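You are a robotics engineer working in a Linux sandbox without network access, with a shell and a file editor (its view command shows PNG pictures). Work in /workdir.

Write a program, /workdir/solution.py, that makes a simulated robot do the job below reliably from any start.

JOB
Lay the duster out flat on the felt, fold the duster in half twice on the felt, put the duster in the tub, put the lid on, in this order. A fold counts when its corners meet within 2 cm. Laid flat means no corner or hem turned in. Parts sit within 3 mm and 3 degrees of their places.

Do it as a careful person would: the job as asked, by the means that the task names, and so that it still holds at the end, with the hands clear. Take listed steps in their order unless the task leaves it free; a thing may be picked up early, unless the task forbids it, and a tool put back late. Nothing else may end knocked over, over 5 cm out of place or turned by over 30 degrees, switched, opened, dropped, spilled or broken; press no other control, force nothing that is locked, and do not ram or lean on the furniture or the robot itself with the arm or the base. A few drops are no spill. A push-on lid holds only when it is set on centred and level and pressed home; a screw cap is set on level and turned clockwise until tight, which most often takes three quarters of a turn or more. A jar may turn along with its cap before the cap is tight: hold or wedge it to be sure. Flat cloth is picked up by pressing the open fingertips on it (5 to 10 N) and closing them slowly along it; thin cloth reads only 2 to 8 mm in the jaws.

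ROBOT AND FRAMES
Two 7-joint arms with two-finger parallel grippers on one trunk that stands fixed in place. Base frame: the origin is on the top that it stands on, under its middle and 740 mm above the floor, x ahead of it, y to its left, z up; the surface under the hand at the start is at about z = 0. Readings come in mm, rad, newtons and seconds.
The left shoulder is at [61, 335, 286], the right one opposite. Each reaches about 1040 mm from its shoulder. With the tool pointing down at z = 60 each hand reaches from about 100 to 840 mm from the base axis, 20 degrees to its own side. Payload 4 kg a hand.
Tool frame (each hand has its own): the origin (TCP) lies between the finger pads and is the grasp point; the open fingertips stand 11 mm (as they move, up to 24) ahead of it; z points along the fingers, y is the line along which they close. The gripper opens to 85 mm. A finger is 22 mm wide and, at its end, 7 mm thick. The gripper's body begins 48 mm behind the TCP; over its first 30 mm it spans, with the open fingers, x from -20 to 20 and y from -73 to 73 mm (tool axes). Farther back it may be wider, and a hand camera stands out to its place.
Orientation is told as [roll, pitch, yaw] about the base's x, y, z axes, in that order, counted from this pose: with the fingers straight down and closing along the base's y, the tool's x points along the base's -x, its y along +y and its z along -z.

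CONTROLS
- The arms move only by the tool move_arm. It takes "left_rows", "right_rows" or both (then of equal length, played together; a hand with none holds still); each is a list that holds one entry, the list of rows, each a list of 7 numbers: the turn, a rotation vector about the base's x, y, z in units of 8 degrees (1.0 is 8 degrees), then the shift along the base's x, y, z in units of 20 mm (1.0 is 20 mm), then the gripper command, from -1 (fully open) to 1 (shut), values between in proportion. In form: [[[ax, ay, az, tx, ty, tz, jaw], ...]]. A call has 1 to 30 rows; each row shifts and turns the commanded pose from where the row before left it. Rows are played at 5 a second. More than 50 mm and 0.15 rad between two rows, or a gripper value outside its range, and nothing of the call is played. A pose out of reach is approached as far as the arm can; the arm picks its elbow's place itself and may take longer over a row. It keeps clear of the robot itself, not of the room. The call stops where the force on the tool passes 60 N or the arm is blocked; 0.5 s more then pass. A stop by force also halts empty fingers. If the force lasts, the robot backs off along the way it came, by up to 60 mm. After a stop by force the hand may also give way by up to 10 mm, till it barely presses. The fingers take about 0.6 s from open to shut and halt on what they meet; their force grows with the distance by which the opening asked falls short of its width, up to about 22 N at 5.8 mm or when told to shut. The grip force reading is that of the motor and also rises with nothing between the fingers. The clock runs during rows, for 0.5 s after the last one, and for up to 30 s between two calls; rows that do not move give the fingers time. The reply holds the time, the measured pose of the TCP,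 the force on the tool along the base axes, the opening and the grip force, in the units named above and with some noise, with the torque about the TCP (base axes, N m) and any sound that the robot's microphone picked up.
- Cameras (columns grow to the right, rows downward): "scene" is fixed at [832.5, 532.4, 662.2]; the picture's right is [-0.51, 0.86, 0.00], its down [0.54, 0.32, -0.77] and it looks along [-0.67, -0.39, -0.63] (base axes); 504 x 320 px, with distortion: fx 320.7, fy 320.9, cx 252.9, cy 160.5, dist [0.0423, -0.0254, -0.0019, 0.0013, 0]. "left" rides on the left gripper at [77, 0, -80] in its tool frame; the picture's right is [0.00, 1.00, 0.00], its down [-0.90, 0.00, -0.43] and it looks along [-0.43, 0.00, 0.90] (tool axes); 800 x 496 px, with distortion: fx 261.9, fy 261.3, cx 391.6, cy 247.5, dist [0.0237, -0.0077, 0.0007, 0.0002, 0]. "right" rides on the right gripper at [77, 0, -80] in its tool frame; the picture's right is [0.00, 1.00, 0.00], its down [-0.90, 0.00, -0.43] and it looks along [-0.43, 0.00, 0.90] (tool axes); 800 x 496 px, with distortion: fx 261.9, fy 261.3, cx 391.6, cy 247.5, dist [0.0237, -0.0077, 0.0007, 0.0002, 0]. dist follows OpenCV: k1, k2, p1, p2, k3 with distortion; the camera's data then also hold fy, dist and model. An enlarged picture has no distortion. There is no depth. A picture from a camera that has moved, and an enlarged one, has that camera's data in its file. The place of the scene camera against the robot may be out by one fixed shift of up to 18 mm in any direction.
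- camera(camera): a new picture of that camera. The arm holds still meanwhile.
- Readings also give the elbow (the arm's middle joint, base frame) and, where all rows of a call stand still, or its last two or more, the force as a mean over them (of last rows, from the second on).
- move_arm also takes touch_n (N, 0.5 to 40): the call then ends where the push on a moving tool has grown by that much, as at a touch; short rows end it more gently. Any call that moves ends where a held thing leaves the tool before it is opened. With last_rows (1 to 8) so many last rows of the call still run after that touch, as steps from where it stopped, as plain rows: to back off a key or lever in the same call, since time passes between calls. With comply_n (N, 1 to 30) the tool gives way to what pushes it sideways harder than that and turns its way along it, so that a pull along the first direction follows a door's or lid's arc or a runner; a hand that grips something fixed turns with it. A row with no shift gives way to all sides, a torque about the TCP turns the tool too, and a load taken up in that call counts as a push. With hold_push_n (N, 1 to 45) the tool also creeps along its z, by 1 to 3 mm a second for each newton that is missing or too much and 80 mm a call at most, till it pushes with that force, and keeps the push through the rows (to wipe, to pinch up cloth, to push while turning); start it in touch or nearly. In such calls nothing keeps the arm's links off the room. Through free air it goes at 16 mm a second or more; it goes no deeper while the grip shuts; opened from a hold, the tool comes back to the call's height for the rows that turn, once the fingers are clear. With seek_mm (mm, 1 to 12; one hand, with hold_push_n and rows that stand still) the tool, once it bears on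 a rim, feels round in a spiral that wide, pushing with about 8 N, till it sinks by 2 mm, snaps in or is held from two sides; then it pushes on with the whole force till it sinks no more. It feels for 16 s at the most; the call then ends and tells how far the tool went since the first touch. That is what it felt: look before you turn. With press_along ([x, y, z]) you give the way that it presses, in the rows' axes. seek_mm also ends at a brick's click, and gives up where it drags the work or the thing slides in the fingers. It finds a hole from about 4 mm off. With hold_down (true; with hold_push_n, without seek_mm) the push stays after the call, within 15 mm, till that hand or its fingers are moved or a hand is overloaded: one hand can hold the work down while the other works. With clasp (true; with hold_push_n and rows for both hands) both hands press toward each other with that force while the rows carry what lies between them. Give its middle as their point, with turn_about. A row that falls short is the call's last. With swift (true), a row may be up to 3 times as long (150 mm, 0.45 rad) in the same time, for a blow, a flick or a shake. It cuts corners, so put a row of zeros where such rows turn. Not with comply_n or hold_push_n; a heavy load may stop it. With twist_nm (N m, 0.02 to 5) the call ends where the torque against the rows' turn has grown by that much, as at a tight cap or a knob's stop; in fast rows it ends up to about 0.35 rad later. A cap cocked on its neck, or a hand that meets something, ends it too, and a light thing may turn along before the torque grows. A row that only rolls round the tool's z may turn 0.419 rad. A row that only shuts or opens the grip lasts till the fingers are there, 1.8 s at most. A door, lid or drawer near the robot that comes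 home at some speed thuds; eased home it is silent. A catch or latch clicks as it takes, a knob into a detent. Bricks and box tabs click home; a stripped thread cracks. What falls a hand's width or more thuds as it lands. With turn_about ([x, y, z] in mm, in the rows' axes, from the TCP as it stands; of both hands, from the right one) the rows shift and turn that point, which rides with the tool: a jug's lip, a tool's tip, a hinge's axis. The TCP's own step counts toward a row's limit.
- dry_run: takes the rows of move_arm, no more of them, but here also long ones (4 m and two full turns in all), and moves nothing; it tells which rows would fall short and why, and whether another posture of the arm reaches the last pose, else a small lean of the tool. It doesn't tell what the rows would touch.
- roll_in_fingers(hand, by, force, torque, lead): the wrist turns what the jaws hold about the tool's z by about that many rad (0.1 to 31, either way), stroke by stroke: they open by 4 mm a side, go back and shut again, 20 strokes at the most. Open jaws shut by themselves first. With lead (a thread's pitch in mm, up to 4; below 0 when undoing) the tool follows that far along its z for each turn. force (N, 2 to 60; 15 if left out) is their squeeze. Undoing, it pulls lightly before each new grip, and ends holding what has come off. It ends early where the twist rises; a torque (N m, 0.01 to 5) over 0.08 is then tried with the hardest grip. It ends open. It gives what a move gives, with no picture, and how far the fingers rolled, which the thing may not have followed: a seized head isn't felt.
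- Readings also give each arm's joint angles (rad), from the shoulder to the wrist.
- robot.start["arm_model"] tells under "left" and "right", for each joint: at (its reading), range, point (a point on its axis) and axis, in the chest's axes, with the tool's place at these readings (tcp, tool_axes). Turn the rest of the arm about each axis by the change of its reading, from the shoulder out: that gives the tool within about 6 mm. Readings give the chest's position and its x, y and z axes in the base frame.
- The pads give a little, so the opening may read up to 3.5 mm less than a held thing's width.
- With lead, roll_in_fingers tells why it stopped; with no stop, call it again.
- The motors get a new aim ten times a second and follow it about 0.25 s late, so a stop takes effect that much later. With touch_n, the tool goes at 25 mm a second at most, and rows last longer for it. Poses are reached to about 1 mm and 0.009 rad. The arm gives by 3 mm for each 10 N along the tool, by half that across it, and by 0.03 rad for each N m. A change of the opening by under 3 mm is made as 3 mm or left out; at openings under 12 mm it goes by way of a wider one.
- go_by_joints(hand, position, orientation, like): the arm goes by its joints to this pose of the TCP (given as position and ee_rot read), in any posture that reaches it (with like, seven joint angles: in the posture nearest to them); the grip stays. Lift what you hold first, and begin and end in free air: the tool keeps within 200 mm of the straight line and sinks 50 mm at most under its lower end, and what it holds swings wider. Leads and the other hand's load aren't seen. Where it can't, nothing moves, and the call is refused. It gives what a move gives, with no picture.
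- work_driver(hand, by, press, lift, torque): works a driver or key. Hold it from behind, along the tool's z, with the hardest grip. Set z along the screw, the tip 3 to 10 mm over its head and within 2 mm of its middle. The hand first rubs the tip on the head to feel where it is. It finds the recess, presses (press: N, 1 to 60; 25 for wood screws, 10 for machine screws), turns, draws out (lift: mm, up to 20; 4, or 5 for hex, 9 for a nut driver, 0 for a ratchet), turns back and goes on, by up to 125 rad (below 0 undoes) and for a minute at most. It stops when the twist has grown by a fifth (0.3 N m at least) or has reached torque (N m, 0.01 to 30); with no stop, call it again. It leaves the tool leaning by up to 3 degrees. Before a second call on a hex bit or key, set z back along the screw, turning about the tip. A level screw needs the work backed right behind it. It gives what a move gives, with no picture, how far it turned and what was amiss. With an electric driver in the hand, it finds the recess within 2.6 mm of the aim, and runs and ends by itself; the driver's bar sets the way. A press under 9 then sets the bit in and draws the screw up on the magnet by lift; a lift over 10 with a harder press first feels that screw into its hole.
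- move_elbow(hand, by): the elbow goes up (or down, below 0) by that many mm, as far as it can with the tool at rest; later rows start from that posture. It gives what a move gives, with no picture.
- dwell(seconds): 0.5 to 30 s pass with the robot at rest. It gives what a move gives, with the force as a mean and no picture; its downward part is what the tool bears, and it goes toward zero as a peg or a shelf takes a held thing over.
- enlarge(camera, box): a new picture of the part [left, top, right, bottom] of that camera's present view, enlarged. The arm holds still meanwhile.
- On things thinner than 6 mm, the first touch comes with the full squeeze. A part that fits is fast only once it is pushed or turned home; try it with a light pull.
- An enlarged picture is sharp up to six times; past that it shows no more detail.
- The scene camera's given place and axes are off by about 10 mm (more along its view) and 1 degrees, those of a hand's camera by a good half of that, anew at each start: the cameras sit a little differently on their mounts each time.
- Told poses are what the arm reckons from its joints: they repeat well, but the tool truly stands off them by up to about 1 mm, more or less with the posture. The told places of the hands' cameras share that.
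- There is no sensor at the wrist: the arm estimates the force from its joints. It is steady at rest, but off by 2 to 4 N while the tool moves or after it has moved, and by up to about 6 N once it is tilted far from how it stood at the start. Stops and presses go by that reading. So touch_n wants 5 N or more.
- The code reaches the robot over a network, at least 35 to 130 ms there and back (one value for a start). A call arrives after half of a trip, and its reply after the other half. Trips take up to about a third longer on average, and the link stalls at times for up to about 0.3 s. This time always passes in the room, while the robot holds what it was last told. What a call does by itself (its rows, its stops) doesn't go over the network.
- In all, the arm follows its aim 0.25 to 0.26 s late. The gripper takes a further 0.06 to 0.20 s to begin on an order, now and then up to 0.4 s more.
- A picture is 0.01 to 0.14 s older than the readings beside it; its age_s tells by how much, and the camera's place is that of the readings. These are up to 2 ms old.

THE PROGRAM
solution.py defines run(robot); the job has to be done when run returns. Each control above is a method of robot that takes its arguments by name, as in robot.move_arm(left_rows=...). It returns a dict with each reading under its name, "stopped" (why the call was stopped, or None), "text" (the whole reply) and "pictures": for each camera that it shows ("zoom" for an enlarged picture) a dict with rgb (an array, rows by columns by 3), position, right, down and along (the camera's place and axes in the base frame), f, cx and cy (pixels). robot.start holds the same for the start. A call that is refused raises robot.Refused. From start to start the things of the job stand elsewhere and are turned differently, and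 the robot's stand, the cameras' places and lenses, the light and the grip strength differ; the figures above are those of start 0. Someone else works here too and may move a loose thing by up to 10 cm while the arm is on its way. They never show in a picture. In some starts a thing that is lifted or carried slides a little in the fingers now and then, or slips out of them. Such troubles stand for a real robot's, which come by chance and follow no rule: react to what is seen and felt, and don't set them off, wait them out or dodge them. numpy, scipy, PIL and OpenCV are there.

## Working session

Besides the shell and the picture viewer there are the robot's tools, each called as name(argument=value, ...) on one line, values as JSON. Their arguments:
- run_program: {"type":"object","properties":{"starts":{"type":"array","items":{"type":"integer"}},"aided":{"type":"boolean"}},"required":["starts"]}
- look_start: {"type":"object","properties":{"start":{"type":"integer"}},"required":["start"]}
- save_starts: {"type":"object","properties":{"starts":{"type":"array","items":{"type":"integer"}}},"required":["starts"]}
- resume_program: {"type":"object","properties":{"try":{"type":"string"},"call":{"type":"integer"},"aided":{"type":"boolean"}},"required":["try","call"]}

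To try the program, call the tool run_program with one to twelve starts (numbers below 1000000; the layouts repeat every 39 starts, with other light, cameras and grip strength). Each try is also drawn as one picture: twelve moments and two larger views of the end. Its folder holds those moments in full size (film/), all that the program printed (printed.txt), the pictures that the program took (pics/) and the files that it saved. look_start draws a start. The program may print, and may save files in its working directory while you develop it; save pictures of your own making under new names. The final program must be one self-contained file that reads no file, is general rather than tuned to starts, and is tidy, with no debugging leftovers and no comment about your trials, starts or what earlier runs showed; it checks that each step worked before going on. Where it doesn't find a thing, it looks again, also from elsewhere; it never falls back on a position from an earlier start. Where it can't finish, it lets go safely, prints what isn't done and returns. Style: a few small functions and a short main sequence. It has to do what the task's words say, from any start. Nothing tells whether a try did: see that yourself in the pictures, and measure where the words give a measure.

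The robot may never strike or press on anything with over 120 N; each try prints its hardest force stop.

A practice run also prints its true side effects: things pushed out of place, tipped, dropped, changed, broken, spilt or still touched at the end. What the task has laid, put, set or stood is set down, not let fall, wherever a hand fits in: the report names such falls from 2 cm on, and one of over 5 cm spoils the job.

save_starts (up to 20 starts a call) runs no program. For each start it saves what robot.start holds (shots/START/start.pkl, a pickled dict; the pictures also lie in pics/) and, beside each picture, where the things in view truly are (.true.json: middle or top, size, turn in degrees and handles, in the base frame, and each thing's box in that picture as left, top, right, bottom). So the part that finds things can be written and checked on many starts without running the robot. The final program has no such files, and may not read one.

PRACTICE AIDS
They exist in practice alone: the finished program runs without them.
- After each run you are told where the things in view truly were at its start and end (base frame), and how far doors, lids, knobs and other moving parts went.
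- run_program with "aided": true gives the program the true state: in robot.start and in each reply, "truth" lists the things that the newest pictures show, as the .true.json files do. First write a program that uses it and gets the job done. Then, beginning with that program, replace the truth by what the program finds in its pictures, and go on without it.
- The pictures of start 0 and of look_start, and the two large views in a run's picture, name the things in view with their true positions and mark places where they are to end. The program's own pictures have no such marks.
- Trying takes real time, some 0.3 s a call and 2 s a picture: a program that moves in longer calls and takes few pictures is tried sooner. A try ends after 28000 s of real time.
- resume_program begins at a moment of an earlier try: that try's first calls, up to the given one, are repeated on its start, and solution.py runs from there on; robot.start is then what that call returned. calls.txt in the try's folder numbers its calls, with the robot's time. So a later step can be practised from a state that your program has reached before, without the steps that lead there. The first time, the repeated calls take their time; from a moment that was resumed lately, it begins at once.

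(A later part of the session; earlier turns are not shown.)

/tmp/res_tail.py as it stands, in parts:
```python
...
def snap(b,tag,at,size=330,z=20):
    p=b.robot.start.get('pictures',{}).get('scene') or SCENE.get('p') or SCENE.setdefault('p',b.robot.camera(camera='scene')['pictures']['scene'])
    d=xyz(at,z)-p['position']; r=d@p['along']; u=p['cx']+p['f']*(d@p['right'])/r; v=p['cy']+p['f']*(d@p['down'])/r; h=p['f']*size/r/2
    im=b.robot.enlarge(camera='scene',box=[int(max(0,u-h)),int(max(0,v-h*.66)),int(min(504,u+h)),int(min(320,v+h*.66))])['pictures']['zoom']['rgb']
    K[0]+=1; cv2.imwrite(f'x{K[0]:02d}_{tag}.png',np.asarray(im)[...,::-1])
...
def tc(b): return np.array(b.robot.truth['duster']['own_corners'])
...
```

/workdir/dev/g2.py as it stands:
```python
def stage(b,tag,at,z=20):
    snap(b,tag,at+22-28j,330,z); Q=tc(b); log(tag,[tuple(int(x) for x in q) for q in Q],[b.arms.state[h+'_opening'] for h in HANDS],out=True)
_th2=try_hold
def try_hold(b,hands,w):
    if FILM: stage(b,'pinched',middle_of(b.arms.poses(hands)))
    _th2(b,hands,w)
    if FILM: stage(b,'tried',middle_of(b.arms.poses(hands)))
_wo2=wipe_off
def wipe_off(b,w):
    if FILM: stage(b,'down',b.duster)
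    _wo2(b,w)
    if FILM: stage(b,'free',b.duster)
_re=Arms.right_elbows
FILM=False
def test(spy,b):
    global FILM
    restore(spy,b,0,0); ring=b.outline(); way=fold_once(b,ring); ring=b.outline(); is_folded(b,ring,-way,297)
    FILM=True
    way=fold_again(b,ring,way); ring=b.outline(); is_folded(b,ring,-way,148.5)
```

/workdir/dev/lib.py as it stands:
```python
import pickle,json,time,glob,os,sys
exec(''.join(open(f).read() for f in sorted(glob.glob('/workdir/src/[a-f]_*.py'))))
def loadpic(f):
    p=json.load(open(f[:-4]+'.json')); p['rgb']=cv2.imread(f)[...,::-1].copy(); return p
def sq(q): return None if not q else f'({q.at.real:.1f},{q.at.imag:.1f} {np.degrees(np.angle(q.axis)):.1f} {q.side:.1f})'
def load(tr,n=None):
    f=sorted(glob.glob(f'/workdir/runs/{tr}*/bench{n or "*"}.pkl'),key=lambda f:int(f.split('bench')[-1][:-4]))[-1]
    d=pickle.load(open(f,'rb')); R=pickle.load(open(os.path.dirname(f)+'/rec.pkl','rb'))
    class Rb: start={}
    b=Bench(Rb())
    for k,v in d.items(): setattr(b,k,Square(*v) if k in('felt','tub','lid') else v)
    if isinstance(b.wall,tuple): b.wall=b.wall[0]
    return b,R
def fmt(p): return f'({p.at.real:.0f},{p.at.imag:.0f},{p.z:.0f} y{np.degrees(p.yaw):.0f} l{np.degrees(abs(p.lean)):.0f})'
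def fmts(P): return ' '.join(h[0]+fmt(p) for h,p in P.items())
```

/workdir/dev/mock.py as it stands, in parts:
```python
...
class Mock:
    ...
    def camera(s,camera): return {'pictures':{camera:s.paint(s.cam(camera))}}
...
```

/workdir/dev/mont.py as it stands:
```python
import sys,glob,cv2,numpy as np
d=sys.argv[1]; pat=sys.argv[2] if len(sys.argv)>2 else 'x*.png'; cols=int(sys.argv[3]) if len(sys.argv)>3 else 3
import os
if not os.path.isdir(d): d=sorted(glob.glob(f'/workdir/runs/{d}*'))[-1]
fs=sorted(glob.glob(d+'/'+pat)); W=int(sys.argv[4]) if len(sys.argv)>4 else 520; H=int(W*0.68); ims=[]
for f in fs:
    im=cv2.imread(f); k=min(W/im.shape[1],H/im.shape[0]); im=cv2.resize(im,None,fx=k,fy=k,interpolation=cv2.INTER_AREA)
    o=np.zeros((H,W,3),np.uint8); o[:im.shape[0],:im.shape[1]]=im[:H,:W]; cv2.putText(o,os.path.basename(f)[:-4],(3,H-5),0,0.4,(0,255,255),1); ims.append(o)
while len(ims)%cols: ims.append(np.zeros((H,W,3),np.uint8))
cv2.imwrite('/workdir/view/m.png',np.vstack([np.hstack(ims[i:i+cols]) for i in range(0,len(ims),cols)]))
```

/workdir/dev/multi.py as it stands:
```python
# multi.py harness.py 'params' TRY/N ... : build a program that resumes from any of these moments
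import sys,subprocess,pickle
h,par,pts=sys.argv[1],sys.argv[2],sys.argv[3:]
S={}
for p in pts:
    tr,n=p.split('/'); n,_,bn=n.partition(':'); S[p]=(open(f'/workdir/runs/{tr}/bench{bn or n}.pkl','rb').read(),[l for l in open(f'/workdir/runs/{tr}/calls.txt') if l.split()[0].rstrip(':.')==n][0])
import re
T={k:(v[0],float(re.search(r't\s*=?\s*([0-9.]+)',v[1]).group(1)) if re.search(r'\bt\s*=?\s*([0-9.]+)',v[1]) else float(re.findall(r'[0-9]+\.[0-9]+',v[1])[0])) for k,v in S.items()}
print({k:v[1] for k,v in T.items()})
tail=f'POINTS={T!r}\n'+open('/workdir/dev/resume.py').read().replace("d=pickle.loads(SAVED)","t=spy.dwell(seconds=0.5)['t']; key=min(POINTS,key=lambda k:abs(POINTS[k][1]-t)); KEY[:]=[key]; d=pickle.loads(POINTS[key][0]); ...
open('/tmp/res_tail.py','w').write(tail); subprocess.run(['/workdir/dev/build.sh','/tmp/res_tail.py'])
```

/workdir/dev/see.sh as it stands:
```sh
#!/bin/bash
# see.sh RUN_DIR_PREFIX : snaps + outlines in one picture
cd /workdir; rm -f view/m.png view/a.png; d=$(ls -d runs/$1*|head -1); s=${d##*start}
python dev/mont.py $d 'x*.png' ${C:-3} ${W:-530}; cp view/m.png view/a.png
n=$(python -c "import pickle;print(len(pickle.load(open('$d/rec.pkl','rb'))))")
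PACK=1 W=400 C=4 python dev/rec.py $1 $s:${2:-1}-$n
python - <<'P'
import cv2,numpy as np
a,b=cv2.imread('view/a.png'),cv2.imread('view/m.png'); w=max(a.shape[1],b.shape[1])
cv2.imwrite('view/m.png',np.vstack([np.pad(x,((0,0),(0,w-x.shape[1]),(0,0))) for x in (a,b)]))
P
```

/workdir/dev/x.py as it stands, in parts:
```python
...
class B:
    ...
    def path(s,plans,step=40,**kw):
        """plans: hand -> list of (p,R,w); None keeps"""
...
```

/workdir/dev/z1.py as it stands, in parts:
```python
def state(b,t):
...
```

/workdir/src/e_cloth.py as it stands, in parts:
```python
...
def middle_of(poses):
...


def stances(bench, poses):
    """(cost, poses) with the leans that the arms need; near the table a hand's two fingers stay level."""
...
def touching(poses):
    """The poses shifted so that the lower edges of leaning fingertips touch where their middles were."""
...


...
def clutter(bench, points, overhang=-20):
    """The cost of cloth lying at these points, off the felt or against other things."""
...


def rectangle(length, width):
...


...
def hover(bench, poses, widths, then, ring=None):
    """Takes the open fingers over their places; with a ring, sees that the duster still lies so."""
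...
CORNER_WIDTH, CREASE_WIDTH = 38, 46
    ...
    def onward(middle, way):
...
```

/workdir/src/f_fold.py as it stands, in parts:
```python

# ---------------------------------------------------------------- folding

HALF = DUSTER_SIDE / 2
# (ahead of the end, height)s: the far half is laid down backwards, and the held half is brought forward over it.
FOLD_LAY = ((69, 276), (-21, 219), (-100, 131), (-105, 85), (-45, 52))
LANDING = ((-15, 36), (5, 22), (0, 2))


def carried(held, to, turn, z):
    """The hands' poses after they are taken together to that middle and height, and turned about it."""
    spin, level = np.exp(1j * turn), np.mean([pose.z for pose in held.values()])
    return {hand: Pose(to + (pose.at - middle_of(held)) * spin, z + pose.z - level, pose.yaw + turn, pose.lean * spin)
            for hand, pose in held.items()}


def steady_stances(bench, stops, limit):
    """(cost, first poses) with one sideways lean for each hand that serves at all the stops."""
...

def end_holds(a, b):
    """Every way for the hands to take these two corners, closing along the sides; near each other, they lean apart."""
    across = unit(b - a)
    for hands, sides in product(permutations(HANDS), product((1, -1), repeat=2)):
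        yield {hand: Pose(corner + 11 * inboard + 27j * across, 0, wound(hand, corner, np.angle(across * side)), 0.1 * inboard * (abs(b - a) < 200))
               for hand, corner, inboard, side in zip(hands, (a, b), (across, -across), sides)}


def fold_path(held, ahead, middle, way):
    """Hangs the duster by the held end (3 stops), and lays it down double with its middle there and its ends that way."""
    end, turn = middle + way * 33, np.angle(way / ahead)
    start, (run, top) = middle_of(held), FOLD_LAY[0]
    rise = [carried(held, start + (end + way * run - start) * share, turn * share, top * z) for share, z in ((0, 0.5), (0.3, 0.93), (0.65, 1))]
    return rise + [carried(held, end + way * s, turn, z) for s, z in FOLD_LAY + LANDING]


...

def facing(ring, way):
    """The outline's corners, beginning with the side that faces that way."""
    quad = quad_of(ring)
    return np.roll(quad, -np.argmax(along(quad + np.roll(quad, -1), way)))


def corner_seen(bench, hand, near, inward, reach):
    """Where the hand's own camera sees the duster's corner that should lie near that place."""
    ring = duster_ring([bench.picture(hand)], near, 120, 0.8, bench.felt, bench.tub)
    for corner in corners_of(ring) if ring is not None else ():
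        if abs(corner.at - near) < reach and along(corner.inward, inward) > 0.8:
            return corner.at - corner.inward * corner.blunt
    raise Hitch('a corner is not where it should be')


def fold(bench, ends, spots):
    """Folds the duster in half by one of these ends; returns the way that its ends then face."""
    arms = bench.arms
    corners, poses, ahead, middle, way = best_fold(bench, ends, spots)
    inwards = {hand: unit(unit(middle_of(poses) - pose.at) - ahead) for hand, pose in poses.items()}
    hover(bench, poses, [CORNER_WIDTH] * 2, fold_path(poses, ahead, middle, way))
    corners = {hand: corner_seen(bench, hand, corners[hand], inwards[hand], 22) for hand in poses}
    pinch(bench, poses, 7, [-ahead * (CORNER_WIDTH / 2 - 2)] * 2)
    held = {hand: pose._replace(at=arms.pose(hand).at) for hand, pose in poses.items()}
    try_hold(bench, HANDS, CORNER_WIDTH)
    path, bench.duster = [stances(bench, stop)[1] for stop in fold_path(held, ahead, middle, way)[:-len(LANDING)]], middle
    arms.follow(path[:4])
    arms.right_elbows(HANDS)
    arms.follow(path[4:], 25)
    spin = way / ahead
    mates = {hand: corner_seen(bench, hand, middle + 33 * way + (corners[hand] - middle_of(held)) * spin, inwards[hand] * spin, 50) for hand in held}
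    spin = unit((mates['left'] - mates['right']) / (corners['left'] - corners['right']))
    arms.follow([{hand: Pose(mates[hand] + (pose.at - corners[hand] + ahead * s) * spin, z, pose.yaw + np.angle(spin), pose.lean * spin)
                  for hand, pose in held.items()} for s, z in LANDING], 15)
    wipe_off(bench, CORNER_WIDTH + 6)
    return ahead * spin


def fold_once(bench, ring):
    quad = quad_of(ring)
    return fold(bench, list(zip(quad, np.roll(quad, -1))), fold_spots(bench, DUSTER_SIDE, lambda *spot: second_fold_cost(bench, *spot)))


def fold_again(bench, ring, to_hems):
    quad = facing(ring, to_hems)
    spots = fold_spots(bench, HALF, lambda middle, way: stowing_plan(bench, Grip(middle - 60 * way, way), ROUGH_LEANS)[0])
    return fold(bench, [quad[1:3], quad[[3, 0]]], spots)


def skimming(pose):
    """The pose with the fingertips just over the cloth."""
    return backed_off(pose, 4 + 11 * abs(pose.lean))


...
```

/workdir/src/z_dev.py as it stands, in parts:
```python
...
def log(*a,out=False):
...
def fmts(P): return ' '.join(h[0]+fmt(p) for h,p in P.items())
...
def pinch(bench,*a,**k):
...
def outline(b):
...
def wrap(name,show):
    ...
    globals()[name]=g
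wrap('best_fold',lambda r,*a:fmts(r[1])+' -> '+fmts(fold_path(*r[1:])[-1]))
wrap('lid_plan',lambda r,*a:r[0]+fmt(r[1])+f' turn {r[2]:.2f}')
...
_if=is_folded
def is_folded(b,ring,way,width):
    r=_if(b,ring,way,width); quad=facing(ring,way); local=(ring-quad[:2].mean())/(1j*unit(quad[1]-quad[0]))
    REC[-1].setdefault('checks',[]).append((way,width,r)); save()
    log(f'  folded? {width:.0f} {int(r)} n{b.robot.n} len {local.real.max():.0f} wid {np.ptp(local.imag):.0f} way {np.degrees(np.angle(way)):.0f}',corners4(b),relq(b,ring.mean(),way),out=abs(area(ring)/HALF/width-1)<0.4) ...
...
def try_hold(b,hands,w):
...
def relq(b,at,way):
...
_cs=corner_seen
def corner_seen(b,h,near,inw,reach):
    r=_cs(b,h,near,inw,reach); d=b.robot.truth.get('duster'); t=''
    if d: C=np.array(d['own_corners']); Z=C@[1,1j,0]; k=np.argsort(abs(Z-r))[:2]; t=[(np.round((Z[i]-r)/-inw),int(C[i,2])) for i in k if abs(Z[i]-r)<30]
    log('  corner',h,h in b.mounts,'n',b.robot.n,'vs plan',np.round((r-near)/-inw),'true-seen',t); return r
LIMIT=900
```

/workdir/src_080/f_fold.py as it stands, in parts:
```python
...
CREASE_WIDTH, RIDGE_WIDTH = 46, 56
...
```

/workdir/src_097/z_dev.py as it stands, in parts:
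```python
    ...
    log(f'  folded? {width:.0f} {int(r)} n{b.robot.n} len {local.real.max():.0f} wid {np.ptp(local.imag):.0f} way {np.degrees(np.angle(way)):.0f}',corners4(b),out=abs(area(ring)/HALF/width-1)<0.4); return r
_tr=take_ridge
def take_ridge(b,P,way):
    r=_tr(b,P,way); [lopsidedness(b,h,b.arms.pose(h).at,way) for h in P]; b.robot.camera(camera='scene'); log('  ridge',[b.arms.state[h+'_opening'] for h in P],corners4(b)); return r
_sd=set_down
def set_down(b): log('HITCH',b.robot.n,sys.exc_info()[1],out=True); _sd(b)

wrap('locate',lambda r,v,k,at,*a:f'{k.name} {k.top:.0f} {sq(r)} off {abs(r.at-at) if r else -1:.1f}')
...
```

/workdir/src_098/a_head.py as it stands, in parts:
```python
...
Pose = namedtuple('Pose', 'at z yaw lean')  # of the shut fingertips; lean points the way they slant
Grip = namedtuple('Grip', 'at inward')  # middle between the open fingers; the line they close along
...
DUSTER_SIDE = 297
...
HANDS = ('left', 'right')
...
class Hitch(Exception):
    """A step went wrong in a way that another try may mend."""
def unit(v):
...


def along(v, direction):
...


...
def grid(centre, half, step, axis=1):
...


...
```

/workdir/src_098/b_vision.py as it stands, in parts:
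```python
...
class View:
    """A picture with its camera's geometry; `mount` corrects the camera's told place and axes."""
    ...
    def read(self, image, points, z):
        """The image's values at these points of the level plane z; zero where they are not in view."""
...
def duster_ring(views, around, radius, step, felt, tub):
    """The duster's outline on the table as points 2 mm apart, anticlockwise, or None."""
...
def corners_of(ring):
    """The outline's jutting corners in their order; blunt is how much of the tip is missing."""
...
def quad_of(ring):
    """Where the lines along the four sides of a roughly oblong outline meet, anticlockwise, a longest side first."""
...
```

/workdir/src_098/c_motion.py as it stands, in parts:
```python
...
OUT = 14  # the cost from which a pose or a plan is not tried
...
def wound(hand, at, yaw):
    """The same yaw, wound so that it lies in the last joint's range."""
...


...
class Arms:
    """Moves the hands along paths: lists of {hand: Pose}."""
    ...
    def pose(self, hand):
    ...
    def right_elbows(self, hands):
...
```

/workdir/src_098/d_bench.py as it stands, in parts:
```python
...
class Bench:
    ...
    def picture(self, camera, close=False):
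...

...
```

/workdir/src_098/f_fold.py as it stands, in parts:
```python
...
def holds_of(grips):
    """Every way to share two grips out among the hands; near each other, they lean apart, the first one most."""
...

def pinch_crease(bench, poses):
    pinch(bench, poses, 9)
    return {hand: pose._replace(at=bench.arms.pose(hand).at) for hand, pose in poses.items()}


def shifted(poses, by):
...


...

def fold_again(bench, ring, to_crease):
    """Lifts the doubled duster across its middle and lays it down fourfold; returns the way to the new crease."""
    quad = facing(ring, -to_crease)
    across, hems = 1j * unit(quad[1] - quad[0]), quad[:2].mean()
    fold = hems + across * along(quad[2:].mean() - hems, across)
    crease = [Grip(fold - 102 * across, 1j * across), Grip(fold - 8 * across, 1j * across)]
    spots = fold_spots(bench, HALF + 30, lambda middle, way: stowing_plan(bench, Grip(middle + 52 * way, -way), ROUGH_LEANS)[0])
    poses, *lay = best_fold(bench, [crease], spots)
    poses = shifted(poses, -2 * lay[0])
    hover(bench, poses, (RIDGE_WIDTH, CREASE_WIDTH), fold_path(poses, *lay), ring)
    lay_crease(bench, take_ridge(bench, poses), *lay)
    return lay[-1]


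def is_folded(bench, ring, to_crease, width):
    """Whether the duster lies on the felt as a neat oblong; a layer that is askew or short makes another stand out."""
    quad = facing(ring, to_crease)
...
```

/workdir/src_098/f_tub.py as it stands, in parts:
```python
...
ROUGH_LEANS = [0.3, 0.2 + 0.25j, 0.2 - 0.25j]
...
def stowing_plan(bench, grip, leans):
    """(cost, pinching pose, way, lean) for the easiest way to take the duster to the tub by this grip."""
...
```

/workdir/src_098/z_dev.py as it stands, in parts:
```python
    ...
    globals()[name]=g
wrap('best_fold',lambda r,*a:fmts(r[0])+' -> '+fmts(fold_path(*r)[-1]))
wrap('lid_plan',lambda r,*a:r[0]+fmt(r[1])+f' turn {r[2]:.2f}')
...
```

resume_program(try="098_start61", call=129, aided=true)

```text
start 61: the program ran to its end; ended at 324 s after 47 calls; force stops 0; side effects: none; picture: runs/106_start61/film.png
truly, at the start (base frame, mm): duster middle [190.0, 95.0, 16.0], its own corners [[292.0, 111.0, 1.0], [260.0, 24.0, 6.0], [116.0, 127.0, 1.0], [179.0, 187.0, 1.0]], 27% lying open; felt top [474.0, 276.0, 0.0], turned 45.0 degrees; duster tub top [773.0, 429.0, 4.0], turned 51.0 degrees; tub middle [773.0, 429.0, 25.0], turned 51.0 degrees; tub lid middle [538.0, 570.0, 17.0], turned -167.0 degrees
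truly, at the end (base frame, mm): duster middle [513.0, 230.0, 5.0], its own corners [[455.0, 142.0, 1.0], [477.0, 154.0, 1.0], [458.0, 146.0, 2.0], [509.0, 160.0, 4.0]], 26% lying open; felt top [474.0, 276.0, 0.0], turned 45.0 degrees; duster tub top [773.0, 429.0, 4.0], turned 51.0 degrees; tub middle [773.0, 429.0, 25.0], turned 51.0 degrees; tub lid middle [538.0, 570.0, 17.0], turned -167.0 degrees
[53]   folded? 297 1 n23 len 150 wid 308 way 105 [17, 275, 3, 287, 285, 277] [(-144, -79), (-134, -66), (141, -71), (143, -73)]
[78] pinched [(686, 201, 1), (674, 211, 4), (439, 142, 1), (438, 140, 0)] [4.0, 4.0]
[84] tried [(684, 201, 1), (672, 211, 4), (443, 140, 24), (452, 143, 17)] [2.4, 4.0]
[116] down [(458, 145, 2), (479, 156, 1), (488, 152, 2), (511, 161, 2)] [2.4, 4.0]
[128] free [(455, 142, 1), (477, 154, 1), (458, 146, 2), (509, 160, 4)] [44.0, 44.8]
[132]   folded? 148 1 n47 len 155 wid 160 way 13 [25, 21, 53, 57, 5, 33] [(-71, -75), (-68, -71), (-65, -18), (-64, -50)]
[132] end t 323.5 calls 47 [(0.95), (0.49), (0.24)]
```

```bash
cd /workdir; cat runs/106*/log.txt | cut -c1-200; W=400 C=4 bash dev/see.sh 106 2
```

```text
[1] 1 LONG dwell 245.6
[1] 098_start61/129 245.6
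[4] #1 n5 t249 area 0.953 open 0.96 [(92, 3), (95, -1), (85, 4), (95, 2)]
[8]   fold_spots 60 best 1.9 4s
[8]   best_fold r(508,86,0 y-119 l0) l(643,327,0 y-119 l0) -> r(386,171,2 y-165 l0) l(653,243,2 y-165 l0) 0s
[14]   corner right False n 8 vs plan (-2+12j) true-seen [((-1-7j), 1)]
[15]   corner left True n 9 vs plan (4-0j) true-seen [((-3-2j), 3)]
[22]   pinched n 12 [('l', 2.0, (1.0), 6.0), ('r', 2.0, (1.1), 7.0)]
[24]   tried [('l', 2.0), ('r', 2.0)]
[37]   corner right False n 16 vs plan (-14+10j) true-seen [((-1-8j), 1)]
[38]   corner left True n 17 vs plan (2+7j) true-seen [((-1+1j), 1)]
[42]   wipe [('r', 2.0, '(402,179,2 y-165 l0)'), ('l', 2.0, '(658,248,2 y-165 l0)')]
[53] #2 n23 t287 area 0.488 open 0.5 [(92, 2), (88, 3), (87, 3), (82, 3)]
[53]   folded? 297 1 n23 len 150 wid 308 way 105 [17, 275, 3, 287, 285, 277] [(-144, -79), (-134, -66), (141, -71), (143, -73)]
[56]   fold_spots 158 best 0.3 3s
[56]   best_fold l(392,264,0 y-71 l6) r(429,155,0 y-251 l6) -> l(464,286,2 y-75 l6) r(494,175,2 y-255 l6) 0s
[60] 26 elbow right [233.1, -57.8, 556.0]
[61]   corner left True n 27 vs plan (-11+10j) true-seen []
[63]   corner right False n 28 vs plan (9+2j) true-seen [((-6-0j), 1), ((-8+1j), 2)]
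[77]   pinched n 31 [('l', 4.0, (2.2), 5.8), ('r', 4.0, (2.7), 8.1)]
[78] pinched [(686, 201, 1), (674, 211, 4), (439, 142, 1), (438, 140, 0)] [4.0, 4.0]
[83]   tried [('l', 2.4), ('r', 4.0)]
[84] tried [(684, 201, 1), (672, 211, 4), (443, 140, 24), (452, 143, 17)] [2.4, 4.0]
[106]   corner left True n 38 vs plan (-1-8j) true-seen []
[108]   corner right False n 39 vs plan (4+4j) true-seen [((-8+0j), 1)]
[116] down [(458, 145, 2), (479, 156, 1), (488, 152, 2), (511, 161, 2)] [2.4, 4.0]
[116]   wipe [('l', 2.4, '(470,289,4 y-78 l6)'), ('r', 4.0, '(495,171,5 y-258 l6)')]
[128] free [(455, 142, 1), (477, 154, 1), (458, 146, 2), (509, 160, 4)] [44.0, 44.8]
[132] #3 n47 t324 area 0.244 open 0.26 [(90, 2), (89, 8), (97, 1), (111, 0)]
[132]   folded? 148 1 n47 len 155 wid 160 way 13 [25, 21, 53, 57, 5, 33] [(-71, -75), (-68, -71), (-65, -18), (-64, -50)]
[132] end t 323.5 calls 47 [(0.95), (0.49), (0.24)]
```

View /workdir/view/m.png

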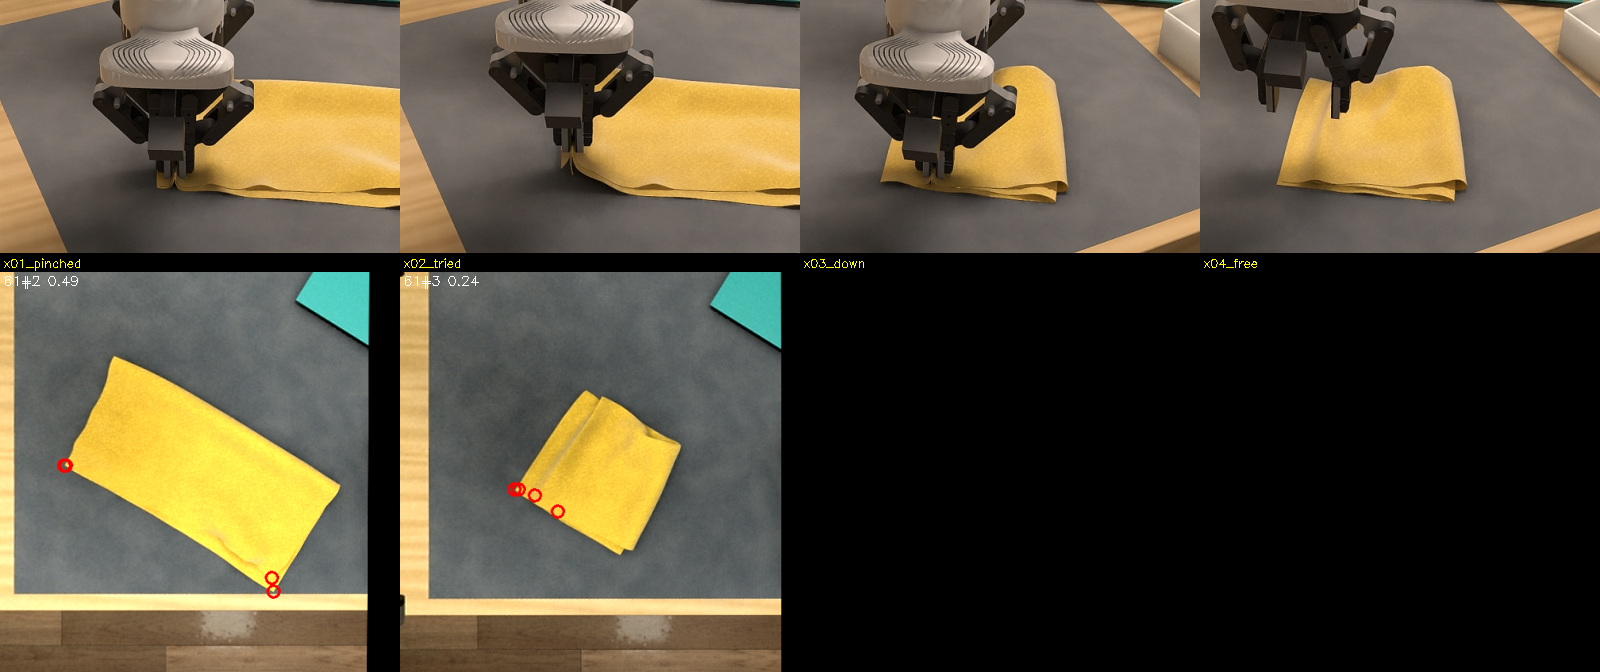

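```bash
cd /workdir; python - <<'E'
s=open('src/f_fold.py').read()
s=s.replace("LANDING = ((-15, 36), (5, 22), (0, 2))","LANDING = ((-20, 44, 0.3), (4, 29, 0.5), (0, 7, 0.45), (0, 3, 0))")
s=s.replace("for s, z in FOLD_LAY + LANDING]","for s, z, *_ in FOLD_LAY + LANDING]")
s=s.replace("pose.yaw + np.angle(spin), pose.lean * spin)\n                  for hand, pose in held.items()} for s, z in LANDING], 15)","pose.yaw + np.angle(spin), (pose.lean + ahead * pitch) * spin)\n                  for hand, pose in held.items()} for s, z, pitch in LANDING], 15)")
open('src/f_fold.py','w').write(s)
E
cat >> dev/g2.py <<'E'
_fo=Arms.follow
def follow(A,path,step=40):
    if step==15 and len(path)==len(LANDING) and 'BB' in globals():
        _fo(A,path[:2],15); stage(BB,'turn',BB.duster); _fo(A,path[2:3],15); stage(BB,'low',BB.duster); _fo(A,path[3:],15)
    else: _fo(A,path,step)
Arms.follow=follow
_rs=restore
def restore(spy,b,*a):
    global BB; BB=b; _rs(spy,b,*a)
E
python dev/multi.py g2.py '' 098_start61/129 098_start44/171 097_start14/123 098_start41/298
```

```text
{'098_start61/129': 244.4, '098_start44/171': 320.9, '097_start14/123': 224.1, '098_start41/298': 514.2}
```

resume_program(try="098_start61", call=129, aided=true)

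```text
start 61: the program ran to its end; ended at 318 s after 43 calls; force stops 0; side effects: duster is still touched; picture: runs/107_start61/film.png
truly, at the start (base frame, mm): duster middle [190.0, 95.0, 16.0], its own corners [[292.0, 111.0, 1.0], [260.0, 24.0, 6.0], [116.0, 127.0, 1.0], [179.0, 187.0, 1.0]], 27% lying open; felt top [474.0, 276.0, 0.0], turned 45.0 degrees; duster tub top [773.0, 429.0, 4.0], turned 51.0 degrees; tub middle [773.0, 429.0, 25.0], turned 51.0 degrees; tub lid middle [538.0, 570.0, 17.0], turned -167.0 degrees
truly, at the end (base frame, mm): duster middle [534.0, 311.0, 16.0], its own corners [[466.0, 223.0, 1.0], [470.0, 228.0, 1.0], [526.0, 270.0, 52.0], [525.0, 243.0, 37.0]], 27% lying open; felt top [474.0, 276.0, 0.0], turned 45.0 degrees; duster tub top [773.0, 429.0, 4.0], turned 51.0 degrees; tub middle [773.0, 429.0, 25.0], turned 51.0 degrees; tub lid middle [538.0, 570.0, 17.0], turned -167.0 degrees
[47] turn [(681, 201, 2), (670, 228, 24), (413, 159, 22), (413, 149, 1)] [2.0, 2.0]
[50] low [(682, 202, 2), (669, 230, 4), (411, 163, 3), (407, 136, 1)] [2.0, 2.0]
[71]   folded? 297 1 n28 len 151 wid 305 way 105 [10, 271, 25, 285, 277, 280] [(-149, -57), (-142, -50), (128, -62), (135, -87)]
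[94] pinched [(687, 199, 1), (678, 203, 4), (451, 135, 7), (450, 108, 1)] [2.4, 2.4]
[100] tried [(686, 199, 1), (677, 203, 4), (451, 135, 38), (459, 108, 22)] [2.4, 2.0]
[130] EXC Hitch('the left hand did not get there: None') [('test', 1682), ('fold_again', 1239), ('fold', 1225), ('follow', 1686), ('follow', 421)]
[130] end t 317.7 calls 43 [(0.95), (0.46)]
```

```bash
cd /workdir; grep -E "corner|pinched n|tried|wipe" runs/107*/log.txt | cut -c1-200; W=400 C=4 bash dev/see.sh 107 2
```

```text
[17]   corner right False n 8 vs plan (-3+12j) true-seen [((-1-7j), 1)]
[18]   corner left True n 9 vs plan (4-0j) true-seen [((-3-2j), 3)]
[26]   pinched n 12 [('l', 2.0, (0.9), 6.9), ('r', 2.0, (1.2), 5.9)]
[28]   tried [('l', 2.0), ('r', 2.0)]
[41]   corner right False n 16 vs plan (-18+20j) true-seen [((-11-17j), 1)]
[42]   corner left True n 17 vs plan (3+3j) true-seen [((-1+0j), 1)]
[55]   wipe [('r', 2.0, '(413,179,4 y-165 l0)'), ('l', 2.0, '(656,244,3 y-165 l0)')]
[79]   corner left True n 31 vs plan (-6+7j) true-seen []
[79]   corner right False n 32 vs plan (8+2j) true-seen [((-6-0j), 1)]
[93]   pinched n 35 [('l', 2.4, (2.0), 7.7), ('r', 2.4, (3.4), 7.5)]
[99]   tried [('l', 2.4), ('r', 2.0)]
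[100] tried [(686, 199, 1), (677, 203, 4), (451, 135, 38), (459, 108, 22)] [2.4, 2.0]
[123]   corner left True n 41 vs plan (-3-21j) true-seen []
[124]   corner right False n 42 vs plan (-1+13j) true-seen [((-7-0j), 1), ((-14+1j), 1)]
```

View /workdir/view/m.png

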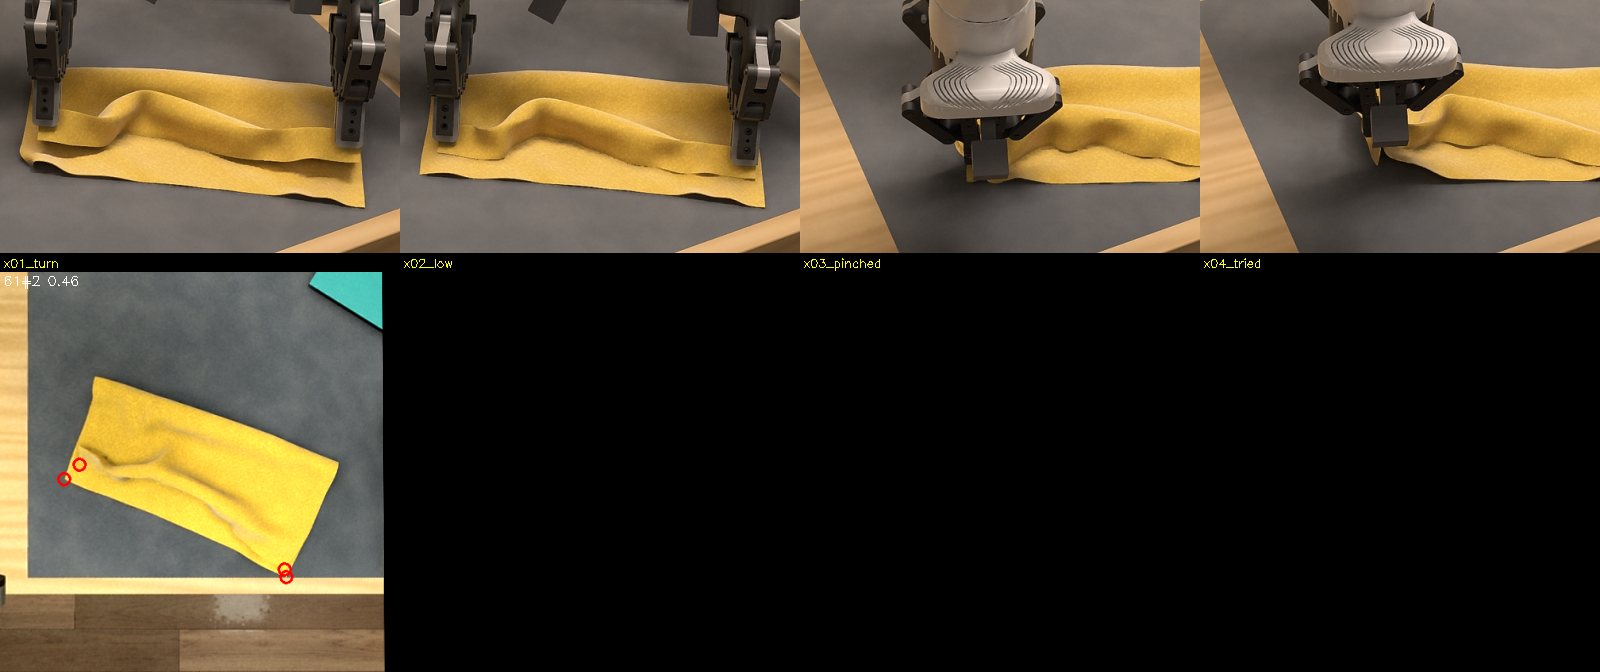

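```bash
cd /workdir; cat > dev/cs.py <<'E'
exec(open('/workdir/dev/lib.py').read())
ims=[]
for tr in sys.argv[1:]:
    b,R=load(tr); d=glob.glob(f'/workdir/runs/{tr}*')[0]
    for f in sorted(glob.glob(d+'/pics/*t.png'))[:4]:
        h=f.split('_')[-1][:-4]; v=View(loadpic(f),b.mounts.get(h,np.zeros(6))); p=v.picture['position']; at=complex(*p[:2])+0.45*p[2]*unit(complex(*v.picture['along'][:2]))
        ring=duster_ring([v],at,150,0.8,b.felt,b.tub)
        print(f[-25:],[(round(np.degrees(c.angle)),round(c.blunt,1)) for c in corners_of(ring) if abs(c.at-at)<110])
        ims.append(cv2.resize(cv2.imread(f)[60:380,150:650],(400,256)))
cv2.imwrite('/workdir/view/m.png',np.vstack([np.hstack(ims[i:i+4]) for i in range(0,len(ims),4)]))
E
python dev/cs.py 106 107
```

```text
tart61/pics/167_right.png [(93, np.float64(2.6))]
start61/pics/168_left.png [(82, np.float64(3.7))]
tart61/pics/176_right.png [(95, np.float64(2.3)), (91, np.float64(2.5)), (70, np.float64(-1.4))]
start61/pics/177_left.png [(90, np.float64(1.7)), (95, np.float64(4.0)), (102, np.float64(3.4))]
tart61/pics/167_right.png [(94, np.float64(2.4))]
start61/pics/168_left.png [(82, np.float64(3.9))]
tart61/pics/176_right.png [(111, np.float64(1.5)), (89, np.float64(1.4)), (89, np.float64(-6.4)), (125, np.float64(2.3))]
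start61/pics/177_left.png [(91, np.float64(1.8)), (93, np.float64(2.3)), (99, np.float64(4.3))]
```

View /workdir/view/m.png

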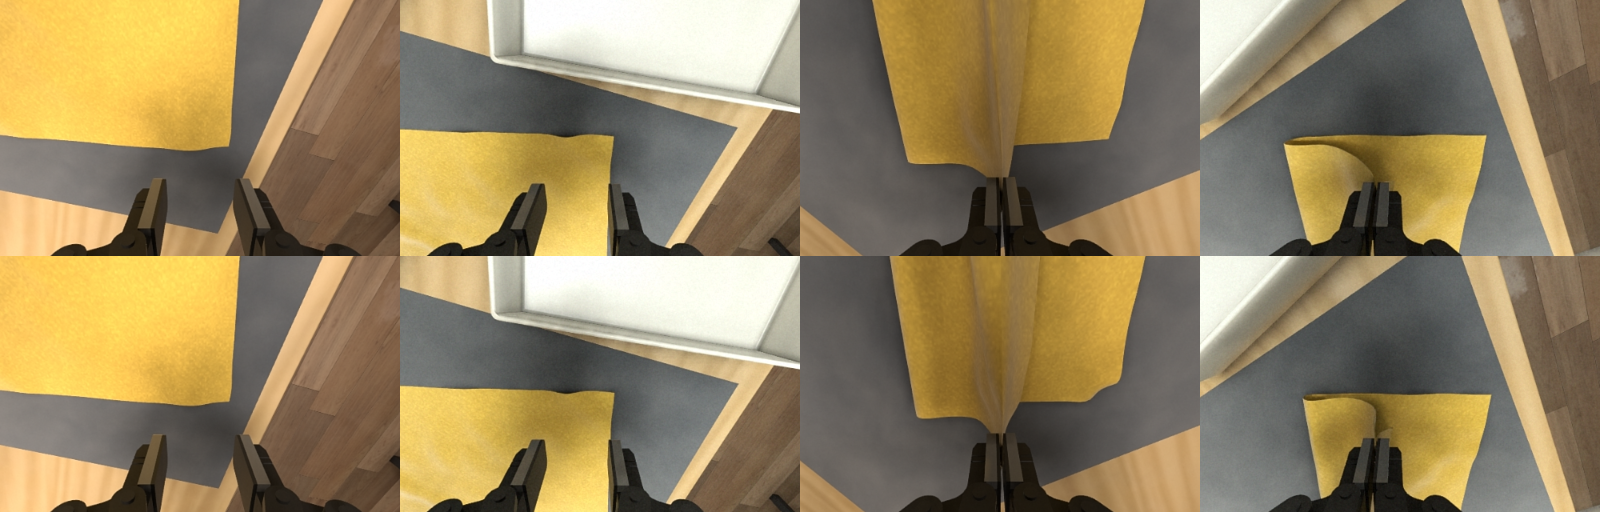

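```bash
cd /workdir; python - <<'E'
old=open('src_098/f_fold.py').read(); s=open('src/f_fold.py').read()
def part(t,a,b): return t[t.index(a):t.index(b)]
head='''

# ---------------------------------------------------------------- folding

HALF = DUSTER_SIDE / 2
# The hands' ways as (ahead of the folded duster's middle, height)s. Held by a hem, the far half is drawn down backwards
# and the near half is brought forward over it. Held by a crease, both halves are drawn down together.
HEM_LAY = ((154, 276), (84, 235), (-31, 195), (-66, 135), (-72, 88), (-12, 52), (33, 3))
CREASE_LAY = ((-153, 160), (-143, 125), (-78, 100), (-13, 65), (37, 28), (62, 11))
LANDING = ((-20, 42, 0.2), (3, 27, 0.35), (0, 7, 0.3), (0, 3, 0))  # (ahead of the end, height, slant of the fingers)s
HEM_SPAN, RIDGE_WIDTH = 272, 56


'''
body=part(s,'def carried','def end_holds')+'''def holds_of(grips, splays=(0, 0)):
    """Every way to share two grips out among the hands, which lean apart by these angles."""
    apart = unit(grips[1].at - grips[0].at)
    for hands, sides in product(permutations(HANDS), product((1j, -1j), repeat=2)):
        yield {hand: Pose(grip.at, 0, wound(hand, grip.at, np.angle(grip.inward * side)), splay * apart)
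               for hand, grip, side, splay in zip(hands, grips, sides, splays)}


def fold_path(held, ahead, lay, middle, way):
    """Lifts what is held (3 stops), and lays it down that way so that the folded duster has its middle there."""
    start, (run, top), turn = middle_of(held), lay[0], np.angle(way / ahead)
    rise = [carried(held, start + (middle + way * run - start) * share, turn * share, top * z) for share, z in ((0, 0.55), (0.1, 0.95), (0.55, 1))]
    return rise + [carried(held, middle + way * s, turn, z) for s, z in lay]


def fold_cost(bench, held, ahead, lay, middle, way, limit):
    """(cost, pinching poses) for a fold by this hold."""
    path = fold_path(held, ahead, lay, middle, way)
    effort = abs(np.angle(way / ahead)) / 2 + abs(middle - middle_of(held)) / 400
    cost, poses = steady_stances(bench, [held, path[-1]] + [path[3]] * (lay is CREASE_LAY), limit - effort)
    for stop in (3, 5, 7, 1) if poses and lay is HEM_LAY else ():
        if cost + effort < limit:
            cost = max(cost, stances(bench, fold_path(poses, ahead, lay, middle, way)[stop])[0])
    return cost + effort, poses


def best_fold(bench, holds, lay, spots):
    """Of (poses, the side that they face)s and spots, the easiest: its pinching poses, side, lay, middle and way."""
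    best, limit = None, 2 * OUT
    holds = [(held, ahead) for held, ahead in holds if steady_stances(bench, [held], OUT)[0] < OUT]
    for (spot_cost, middle, way), (held, ahead) in product(spots, holds):
        if spot_cost < limit and along(way, ahead) > -0.1:
            cost, poses = fold_cost(bench, held, ahead, lay, middle, way, min(OUT, limit - spot_cost))
            if cost < min(OUT, limit - spot_cost):
                best, limit = (touching(poses), ahead, lay, middle, way), spot_cost + cost
    if not best:
        raise Hitch('the hands do not reach to fold the duster')
    return best


def fold_spots(bench, width, trail, onward):
    """(cost, middle, way)s on the felt for a folded duster that first touches at the trail; onward(middle, way) costs the next step."""
    spots, shape = [], rectangle(HALF + 30, width + 16)
    for way in bench.felt.axis * np.exp(2j * np.pi * np.arange(12) / 12):
        for middle in grid(bench.felt.at, 105, 52.5, bench.felt.axis).ravel():
            cost = clutter(bench, middle + way * shape, -10) + clutter(bench, middle + way * (np.linspace(-0.5j, 0.5j, 7) * width + trail), 30) / 8
            if cost < 3:
                spots.append((cost + onward(middle, way), middle, way))
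    return sorted(spots, key=cost_of)


def crease_holds(fold, across):
    """The holds across the doubled duster, at its hems and at this point of its folded edge."""
    grips = [Grip(fold - 102 * across, 1j * across), Grip(fold - 8 * across, 1j * across)]
    return list(product(holds_of(grips, (0.3, -0.13)), (1j * across, -1j * across)))


def second_fold_cost(bench, middle, way):
    best = OUT
    for (held, ahead), shift in product(crease_holds(middle - 70 * way, -way), (0, -60)):
        best = min(best, fold_cost(bench, held, ahead, CREASE_LAY, middle + shift * ahead, ahead, best)[0])
    return best


'''+part(s,'def facing','def corner_seen')+'''def corner_seen(bench, hand, near, inward, reach):
    """Where the hand's own camera sees the duster's corner, lying open near that place."""
    ring = duster_ring([bench.picture(hand)], near, 120, 0.8, bench.felt, bench.tub)
    for corner in corners_of(ring) if ring is not None else ():
        if abs(corner.at - near) < reach and along(corner.inward, inward) > 0.95 and abs(corner.angle - 1.5) < 0.35 and corner.blunt < 7:
            return corner.at - corner.inward * corner.blunt
    raise Hitch('a corner does not lie open where it should')


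def lay_far_half(bench, path, inwards):
    """Hangs the duster and lays its far half, anew while a corner of that tucks under; returns where these corners lie."""
    for tries_left in (2, 1, 0):
        bench.arms.follow(path[:4])
        bench.arms.right_elbows(HANDS)
        bench.arms.follow(path[4:-1], 25)
        try:
            return {hand: corner_seen(bench, hand, path[-1][hand].at - 43 * inward, inward, 55) for hand, inward in inwards.items()}
        except Hitch:
            if not tries_left:
                raise
            path = path[5:2:-1] + path[3:]


def spanning(poses, span):
    return {hand: pose._replace(at=middle_of(poses) + span / 2 * unit(pose.at - middle_of(poses))) for hand, pose in poses.items()}


def fold_once(bench, ring):
    """Takes the flat duster by two corners and lays these on the other two; returns the way to the folded edge."""
    arms, quad, holds = bench.arms, quad_of(ring), []
    for a, b in zip(quad, np.roll(quad, -1)):
        across = unit(b - a)
        grips = [Grip(a + (11 + 27j) * across, 1j * across), Grip(b + (-11 + 27j) * across, 1j * across)]
        holds += [(held, -1j * across) for held in holds_of(grips)]
    spots = fold_spots(bench, DUSTER_SIDE, 125, lambda *spot: second_fold_cost(bench, *spot))
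    poses, ahead, lay, middle, way = best_fold(bench, holds, HEM_LAY, spots)
    inwards = {hand: unit(unit(middle_of(poses) - pose.at) - ahead) for hand, pose in poses.items()}
    hover(bench, poses, [CORNER_WIDTH] * 2, fold_path(poses, ahead, lay, middle, way))
    corners = {hand: corner_seen(bench, hand, min(quad, key=lambda at: abs(at - pose.at)), inwards[hand], 22) for hand, pose in poses.items()}
    pinch(bench, poses, 7, [-ahead * (CORNER_WIDTH / 2 - 2)] * 2)
    held = {hand: pose._replace(at=arms.pose(hand).at) for hand, pose in poses.items()}
    span = max(abs(held['left'].at - held['right'].at), HEM_SPAN - abs(corners['left'] - corners['right']) + abs(held['left'].at - held['right'].at) + 22 - 2)
    try_hold(bench, HANDS, CORNER_WIDTH)
    path, bench.duster = [stances(bench, stop)[1] for stop in fold_path(spanning(held, span), ahead, lay, middle, way)], middle
    mates = lay_far_half(bench, path, {hand: inward * way / ahead for hand, inward in inwards.items()})
    spin = unit((mates['left'] - mates['right']) / (corners['left'] - corners['right']))
    landing = [spanning({hand: Pose(mates[hand] + (pose.at - corners[hand] + ahead * s) * spin, z, pose.yaw + np.angle(spin), (pose.lean + ahead * slant) * spin)
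                         for hand, pose in held.items()}, span) for s, z, slant in LANDING]
    arms.follow(landing, 15)
    wipe_off(bench, CORNER_WIDTH + 6)
    return -ahead * spin


'''+part(old,'def pinch_crease','def fold_once')+part(old,'def skimming','def fold_again')+'''def fold_again(bench, ring, to_crease):
    """Lifts the doubled duster across its middle and lays it down fourfold; returns the way to the new crease."""
    quad = facing(ring, -to_crease)
    across, hems = 1j * unit(quad[1] - quad[0]), quad[:2].mean()
    spots = fold_spots(bench, HALF + 30, -140, lambda middle, way: stowing_plan(bench, Grip(middle + 52 * way, -way), ROUGH_LEANS)[0])
    poses, *lay = best_fold(bench, crease_holds(hems + across * along(quad[2:].mean() - hems, across), across), CREASE_LAY, spots)
    poses = shifted(poses, -2 * lay[0])
    hover(bench, poses, (RIDGE_WIDTH, CREASE_WIDTH), fold_path(poses, *lay), ring)
    path, bench.duster = fold_path(take_ridge(bench, poses), *lay), lay[-2]
    bench.arms.follow(path[:4], 25)
    bench.arms.follow(path[4:], 20)
    release_crease(bench)
    return lay[-1]


'''+s[s.index('def is_folded'):]
open('src/f_fold.py','w').write(head+body)
z=open('src/z_dev.py').read()
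z=z.replace("wrap('best_fold',lambda r,*a:fmts(r[1])+' -> '+fmts(fold_path(*r[1:])[-1]))","wrap('best_fold',lambda r,*a:fmts(r[0])+' -> '+fmts(fold_path(*r)[-1]))")
z=z.replace("LIMIT=900\n","""_tr=take_ridge
def take_ridge(b,poses):
    held=_tr(b,poses); b.robot.camera(camera='scene'); ahead=1j*unit(np.subtract(*[p.at for p in held.values()]))
    log('  crease n',b.robot.n,[(h[0],b.arms.state[h+'_opening'],round(abs(p.lean),2)) for h,p in held.items()],relq(b,middle_of(held),ahead),out=True); return held
LIMIT=900
""")
open('src/z_dev.py','w').write(z)
E
cat > dev/g2.py <<'E'
def stage(b,tag,at,z=20):
    snap(b,tag,at+22-28j,400,z); Q=tc(b); log(tag,[tuple(int(x) for x in q) for q in Q],[b.arms.state[h+'_opening'] for h in HANDS],out=True)
_wo2=wipe_off
def wipe_off(b,w):
    stage(b,'down',b.duster); _wo2(b,w); stage(b,'free',b.duster)
_rc2=release_crease
def release_crease(b):
    stage(b,'laid',b.duster); _rc2(b); stage(b,'free',b.duster)
_tr2=take_ridge
def take_ridge(b,p):
    r=_tr2(b,p); stage(b,'ridge',b.duster); return r
def test(spy,b):
    restore(spy,b,0,0); ring=b.outline(); way=fold_once(b,ring); ring=b.outline(); is_folded(b,ring,way,297)
    way=fold_again(b,ring,way); ring=b.outline(); is_folded(b,ring,way,148.5)
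E
python dev/multi.py g2.py '' 098_start61/129 098_start44/171 097_start14/123 098_start41/298
```

```text
{'098_start61/129': 244.4, '098_start44/171': 320.9, '097_start14/123': 224.1, '098_start41/298': 514.2}
```

resume_program(try="098_start61", call=129, aided=true)

```text
start 61: the program ran to its end; ended at 346 s after 49 calls; force stops 0; side effects: none; picture: runs/108_start61/film.png
truly, at the start (base frame, mm): duster middle [190.0, 95.0, 16.0], its own corners [[292.0, 111.0, 1.0], [260.0, 24.0, 6.0], [116.0, 127.0, 1.0], [179.0, 187.0, 1.0]], 27% lying open; felt top [474.0, 276.0, 0.0], turned 45.0 degrees; duster tub top [773.0, 429.0, 4.0], turned 51.0 degrees; tub middle [773.0, 429.0, 25.0], turned 51.0 degrees; tub lid middle [538.0, 570.0, 17.0], turned -167.0 degrees
truly, at the end (base frame, mm): duster middle [455.0, 276.0, 4.0], its own corners [[407.0, 184.0, 1.0], [407.0, 184.0, 4.0], [401.0, 202.0, 7.0], [405.0, 205.0, 1.0]], 26% lying open; felt top [474.0, 276.0, 0.0], turned 45.0 degrees; duster tub top [773.0, 429.0, 4.0], turned 51.0 degrees; tub middle [773.0, 429.0, 25.0], turned 51.0 degrees; tub lid middle [538.0, 570.0, 17.0], turned -167.0 degrees
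[56] down [(351, 421, 2), (424, 132, 1), (453, 135, 1), (388, 420, 2)] [2.0, 1.6]
[67] free [(333, 416, 2), (414, 131, 1), (423, 135, 5), (346, 411, 4)] [43.6, 43.6]
[71]   folded? 297 1 n26 len 148 wid 303 way 10 [296, 11, 287, 14, 295, 288] [(-155, -57), (-153, -48), (132, -77), (139, -89)]
[140]   crease n 39 [('r', 2.4, (0.3)), ('l', 1.6, (0.13))] [(-82, 116), (-81, 133), (-80, -135), (-72, -116)]
[141] ridge [(353, 406, 2), (423, 148, 4), (417, 164, 5), (365, 390, 2)] [1.6, 2.4]
[167] laid [(406, 185, 1), (407, 185, 4), (400, 203, 6), (404, 205, 1)] [1.6, 2.4]
[175] free [(407, 184, 1), (407, 184, 4), (401, 202, 7), (405, 205, 1)] [17.6, 18.4]
[183]   folded? 148 0 n49 len 161 wid 149 way 105 [3, 19, 8, 21, 20, 21] [(64, -56), (68, -77), (68, -77), (69, -58)]
[183] end t 345.9 calls 49 [(0.95), (0.5), (0.25)]
```

```bash
cd /workdir; grep -E "corner|pinched n|tried|best_f" runs/108*/log.txt | cut -c1-200; W=400 C=4 bash dev/see.sh 108 2
```

```text
[13]   best_fold l(305,249,0 y-215 l7) r(532,92,0 y-215 l0) -> l(407,401,3 y-255 l7) r(478,134,3 y-255 l0) 0s
[22]   corner left True n 8 vs plan (1+1j) true-seen [((-1+2j), 7)]
[22]   corner right False n 9 vs plan (2+6j) true-seen [((-7-2j), 1)]
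[30]   pinched n 12 [('l', 2.0, (1.9), 7.6), ('r', 1.6, (1.2), 7.0)]
[32]   tried [('l', 2.0), ('r', 1.6)]
[48]   corner left True n 16 vs plan (9+10j) true-seen [((-1+1j), 1)]
[49]   corner right False n 17 vs plan (-0-55j) true-seen [((-10+9j), 7)]
[73]   best_fold r(426,288,0 y16 l17) l(502,310,0 y-164 l7) -> r(420,326,11 y15 l17) l(496,346,11 y-165 l7) 0s
[99]   pinched n 33 [('l', 1.6, (2.2), 10.5)]
```

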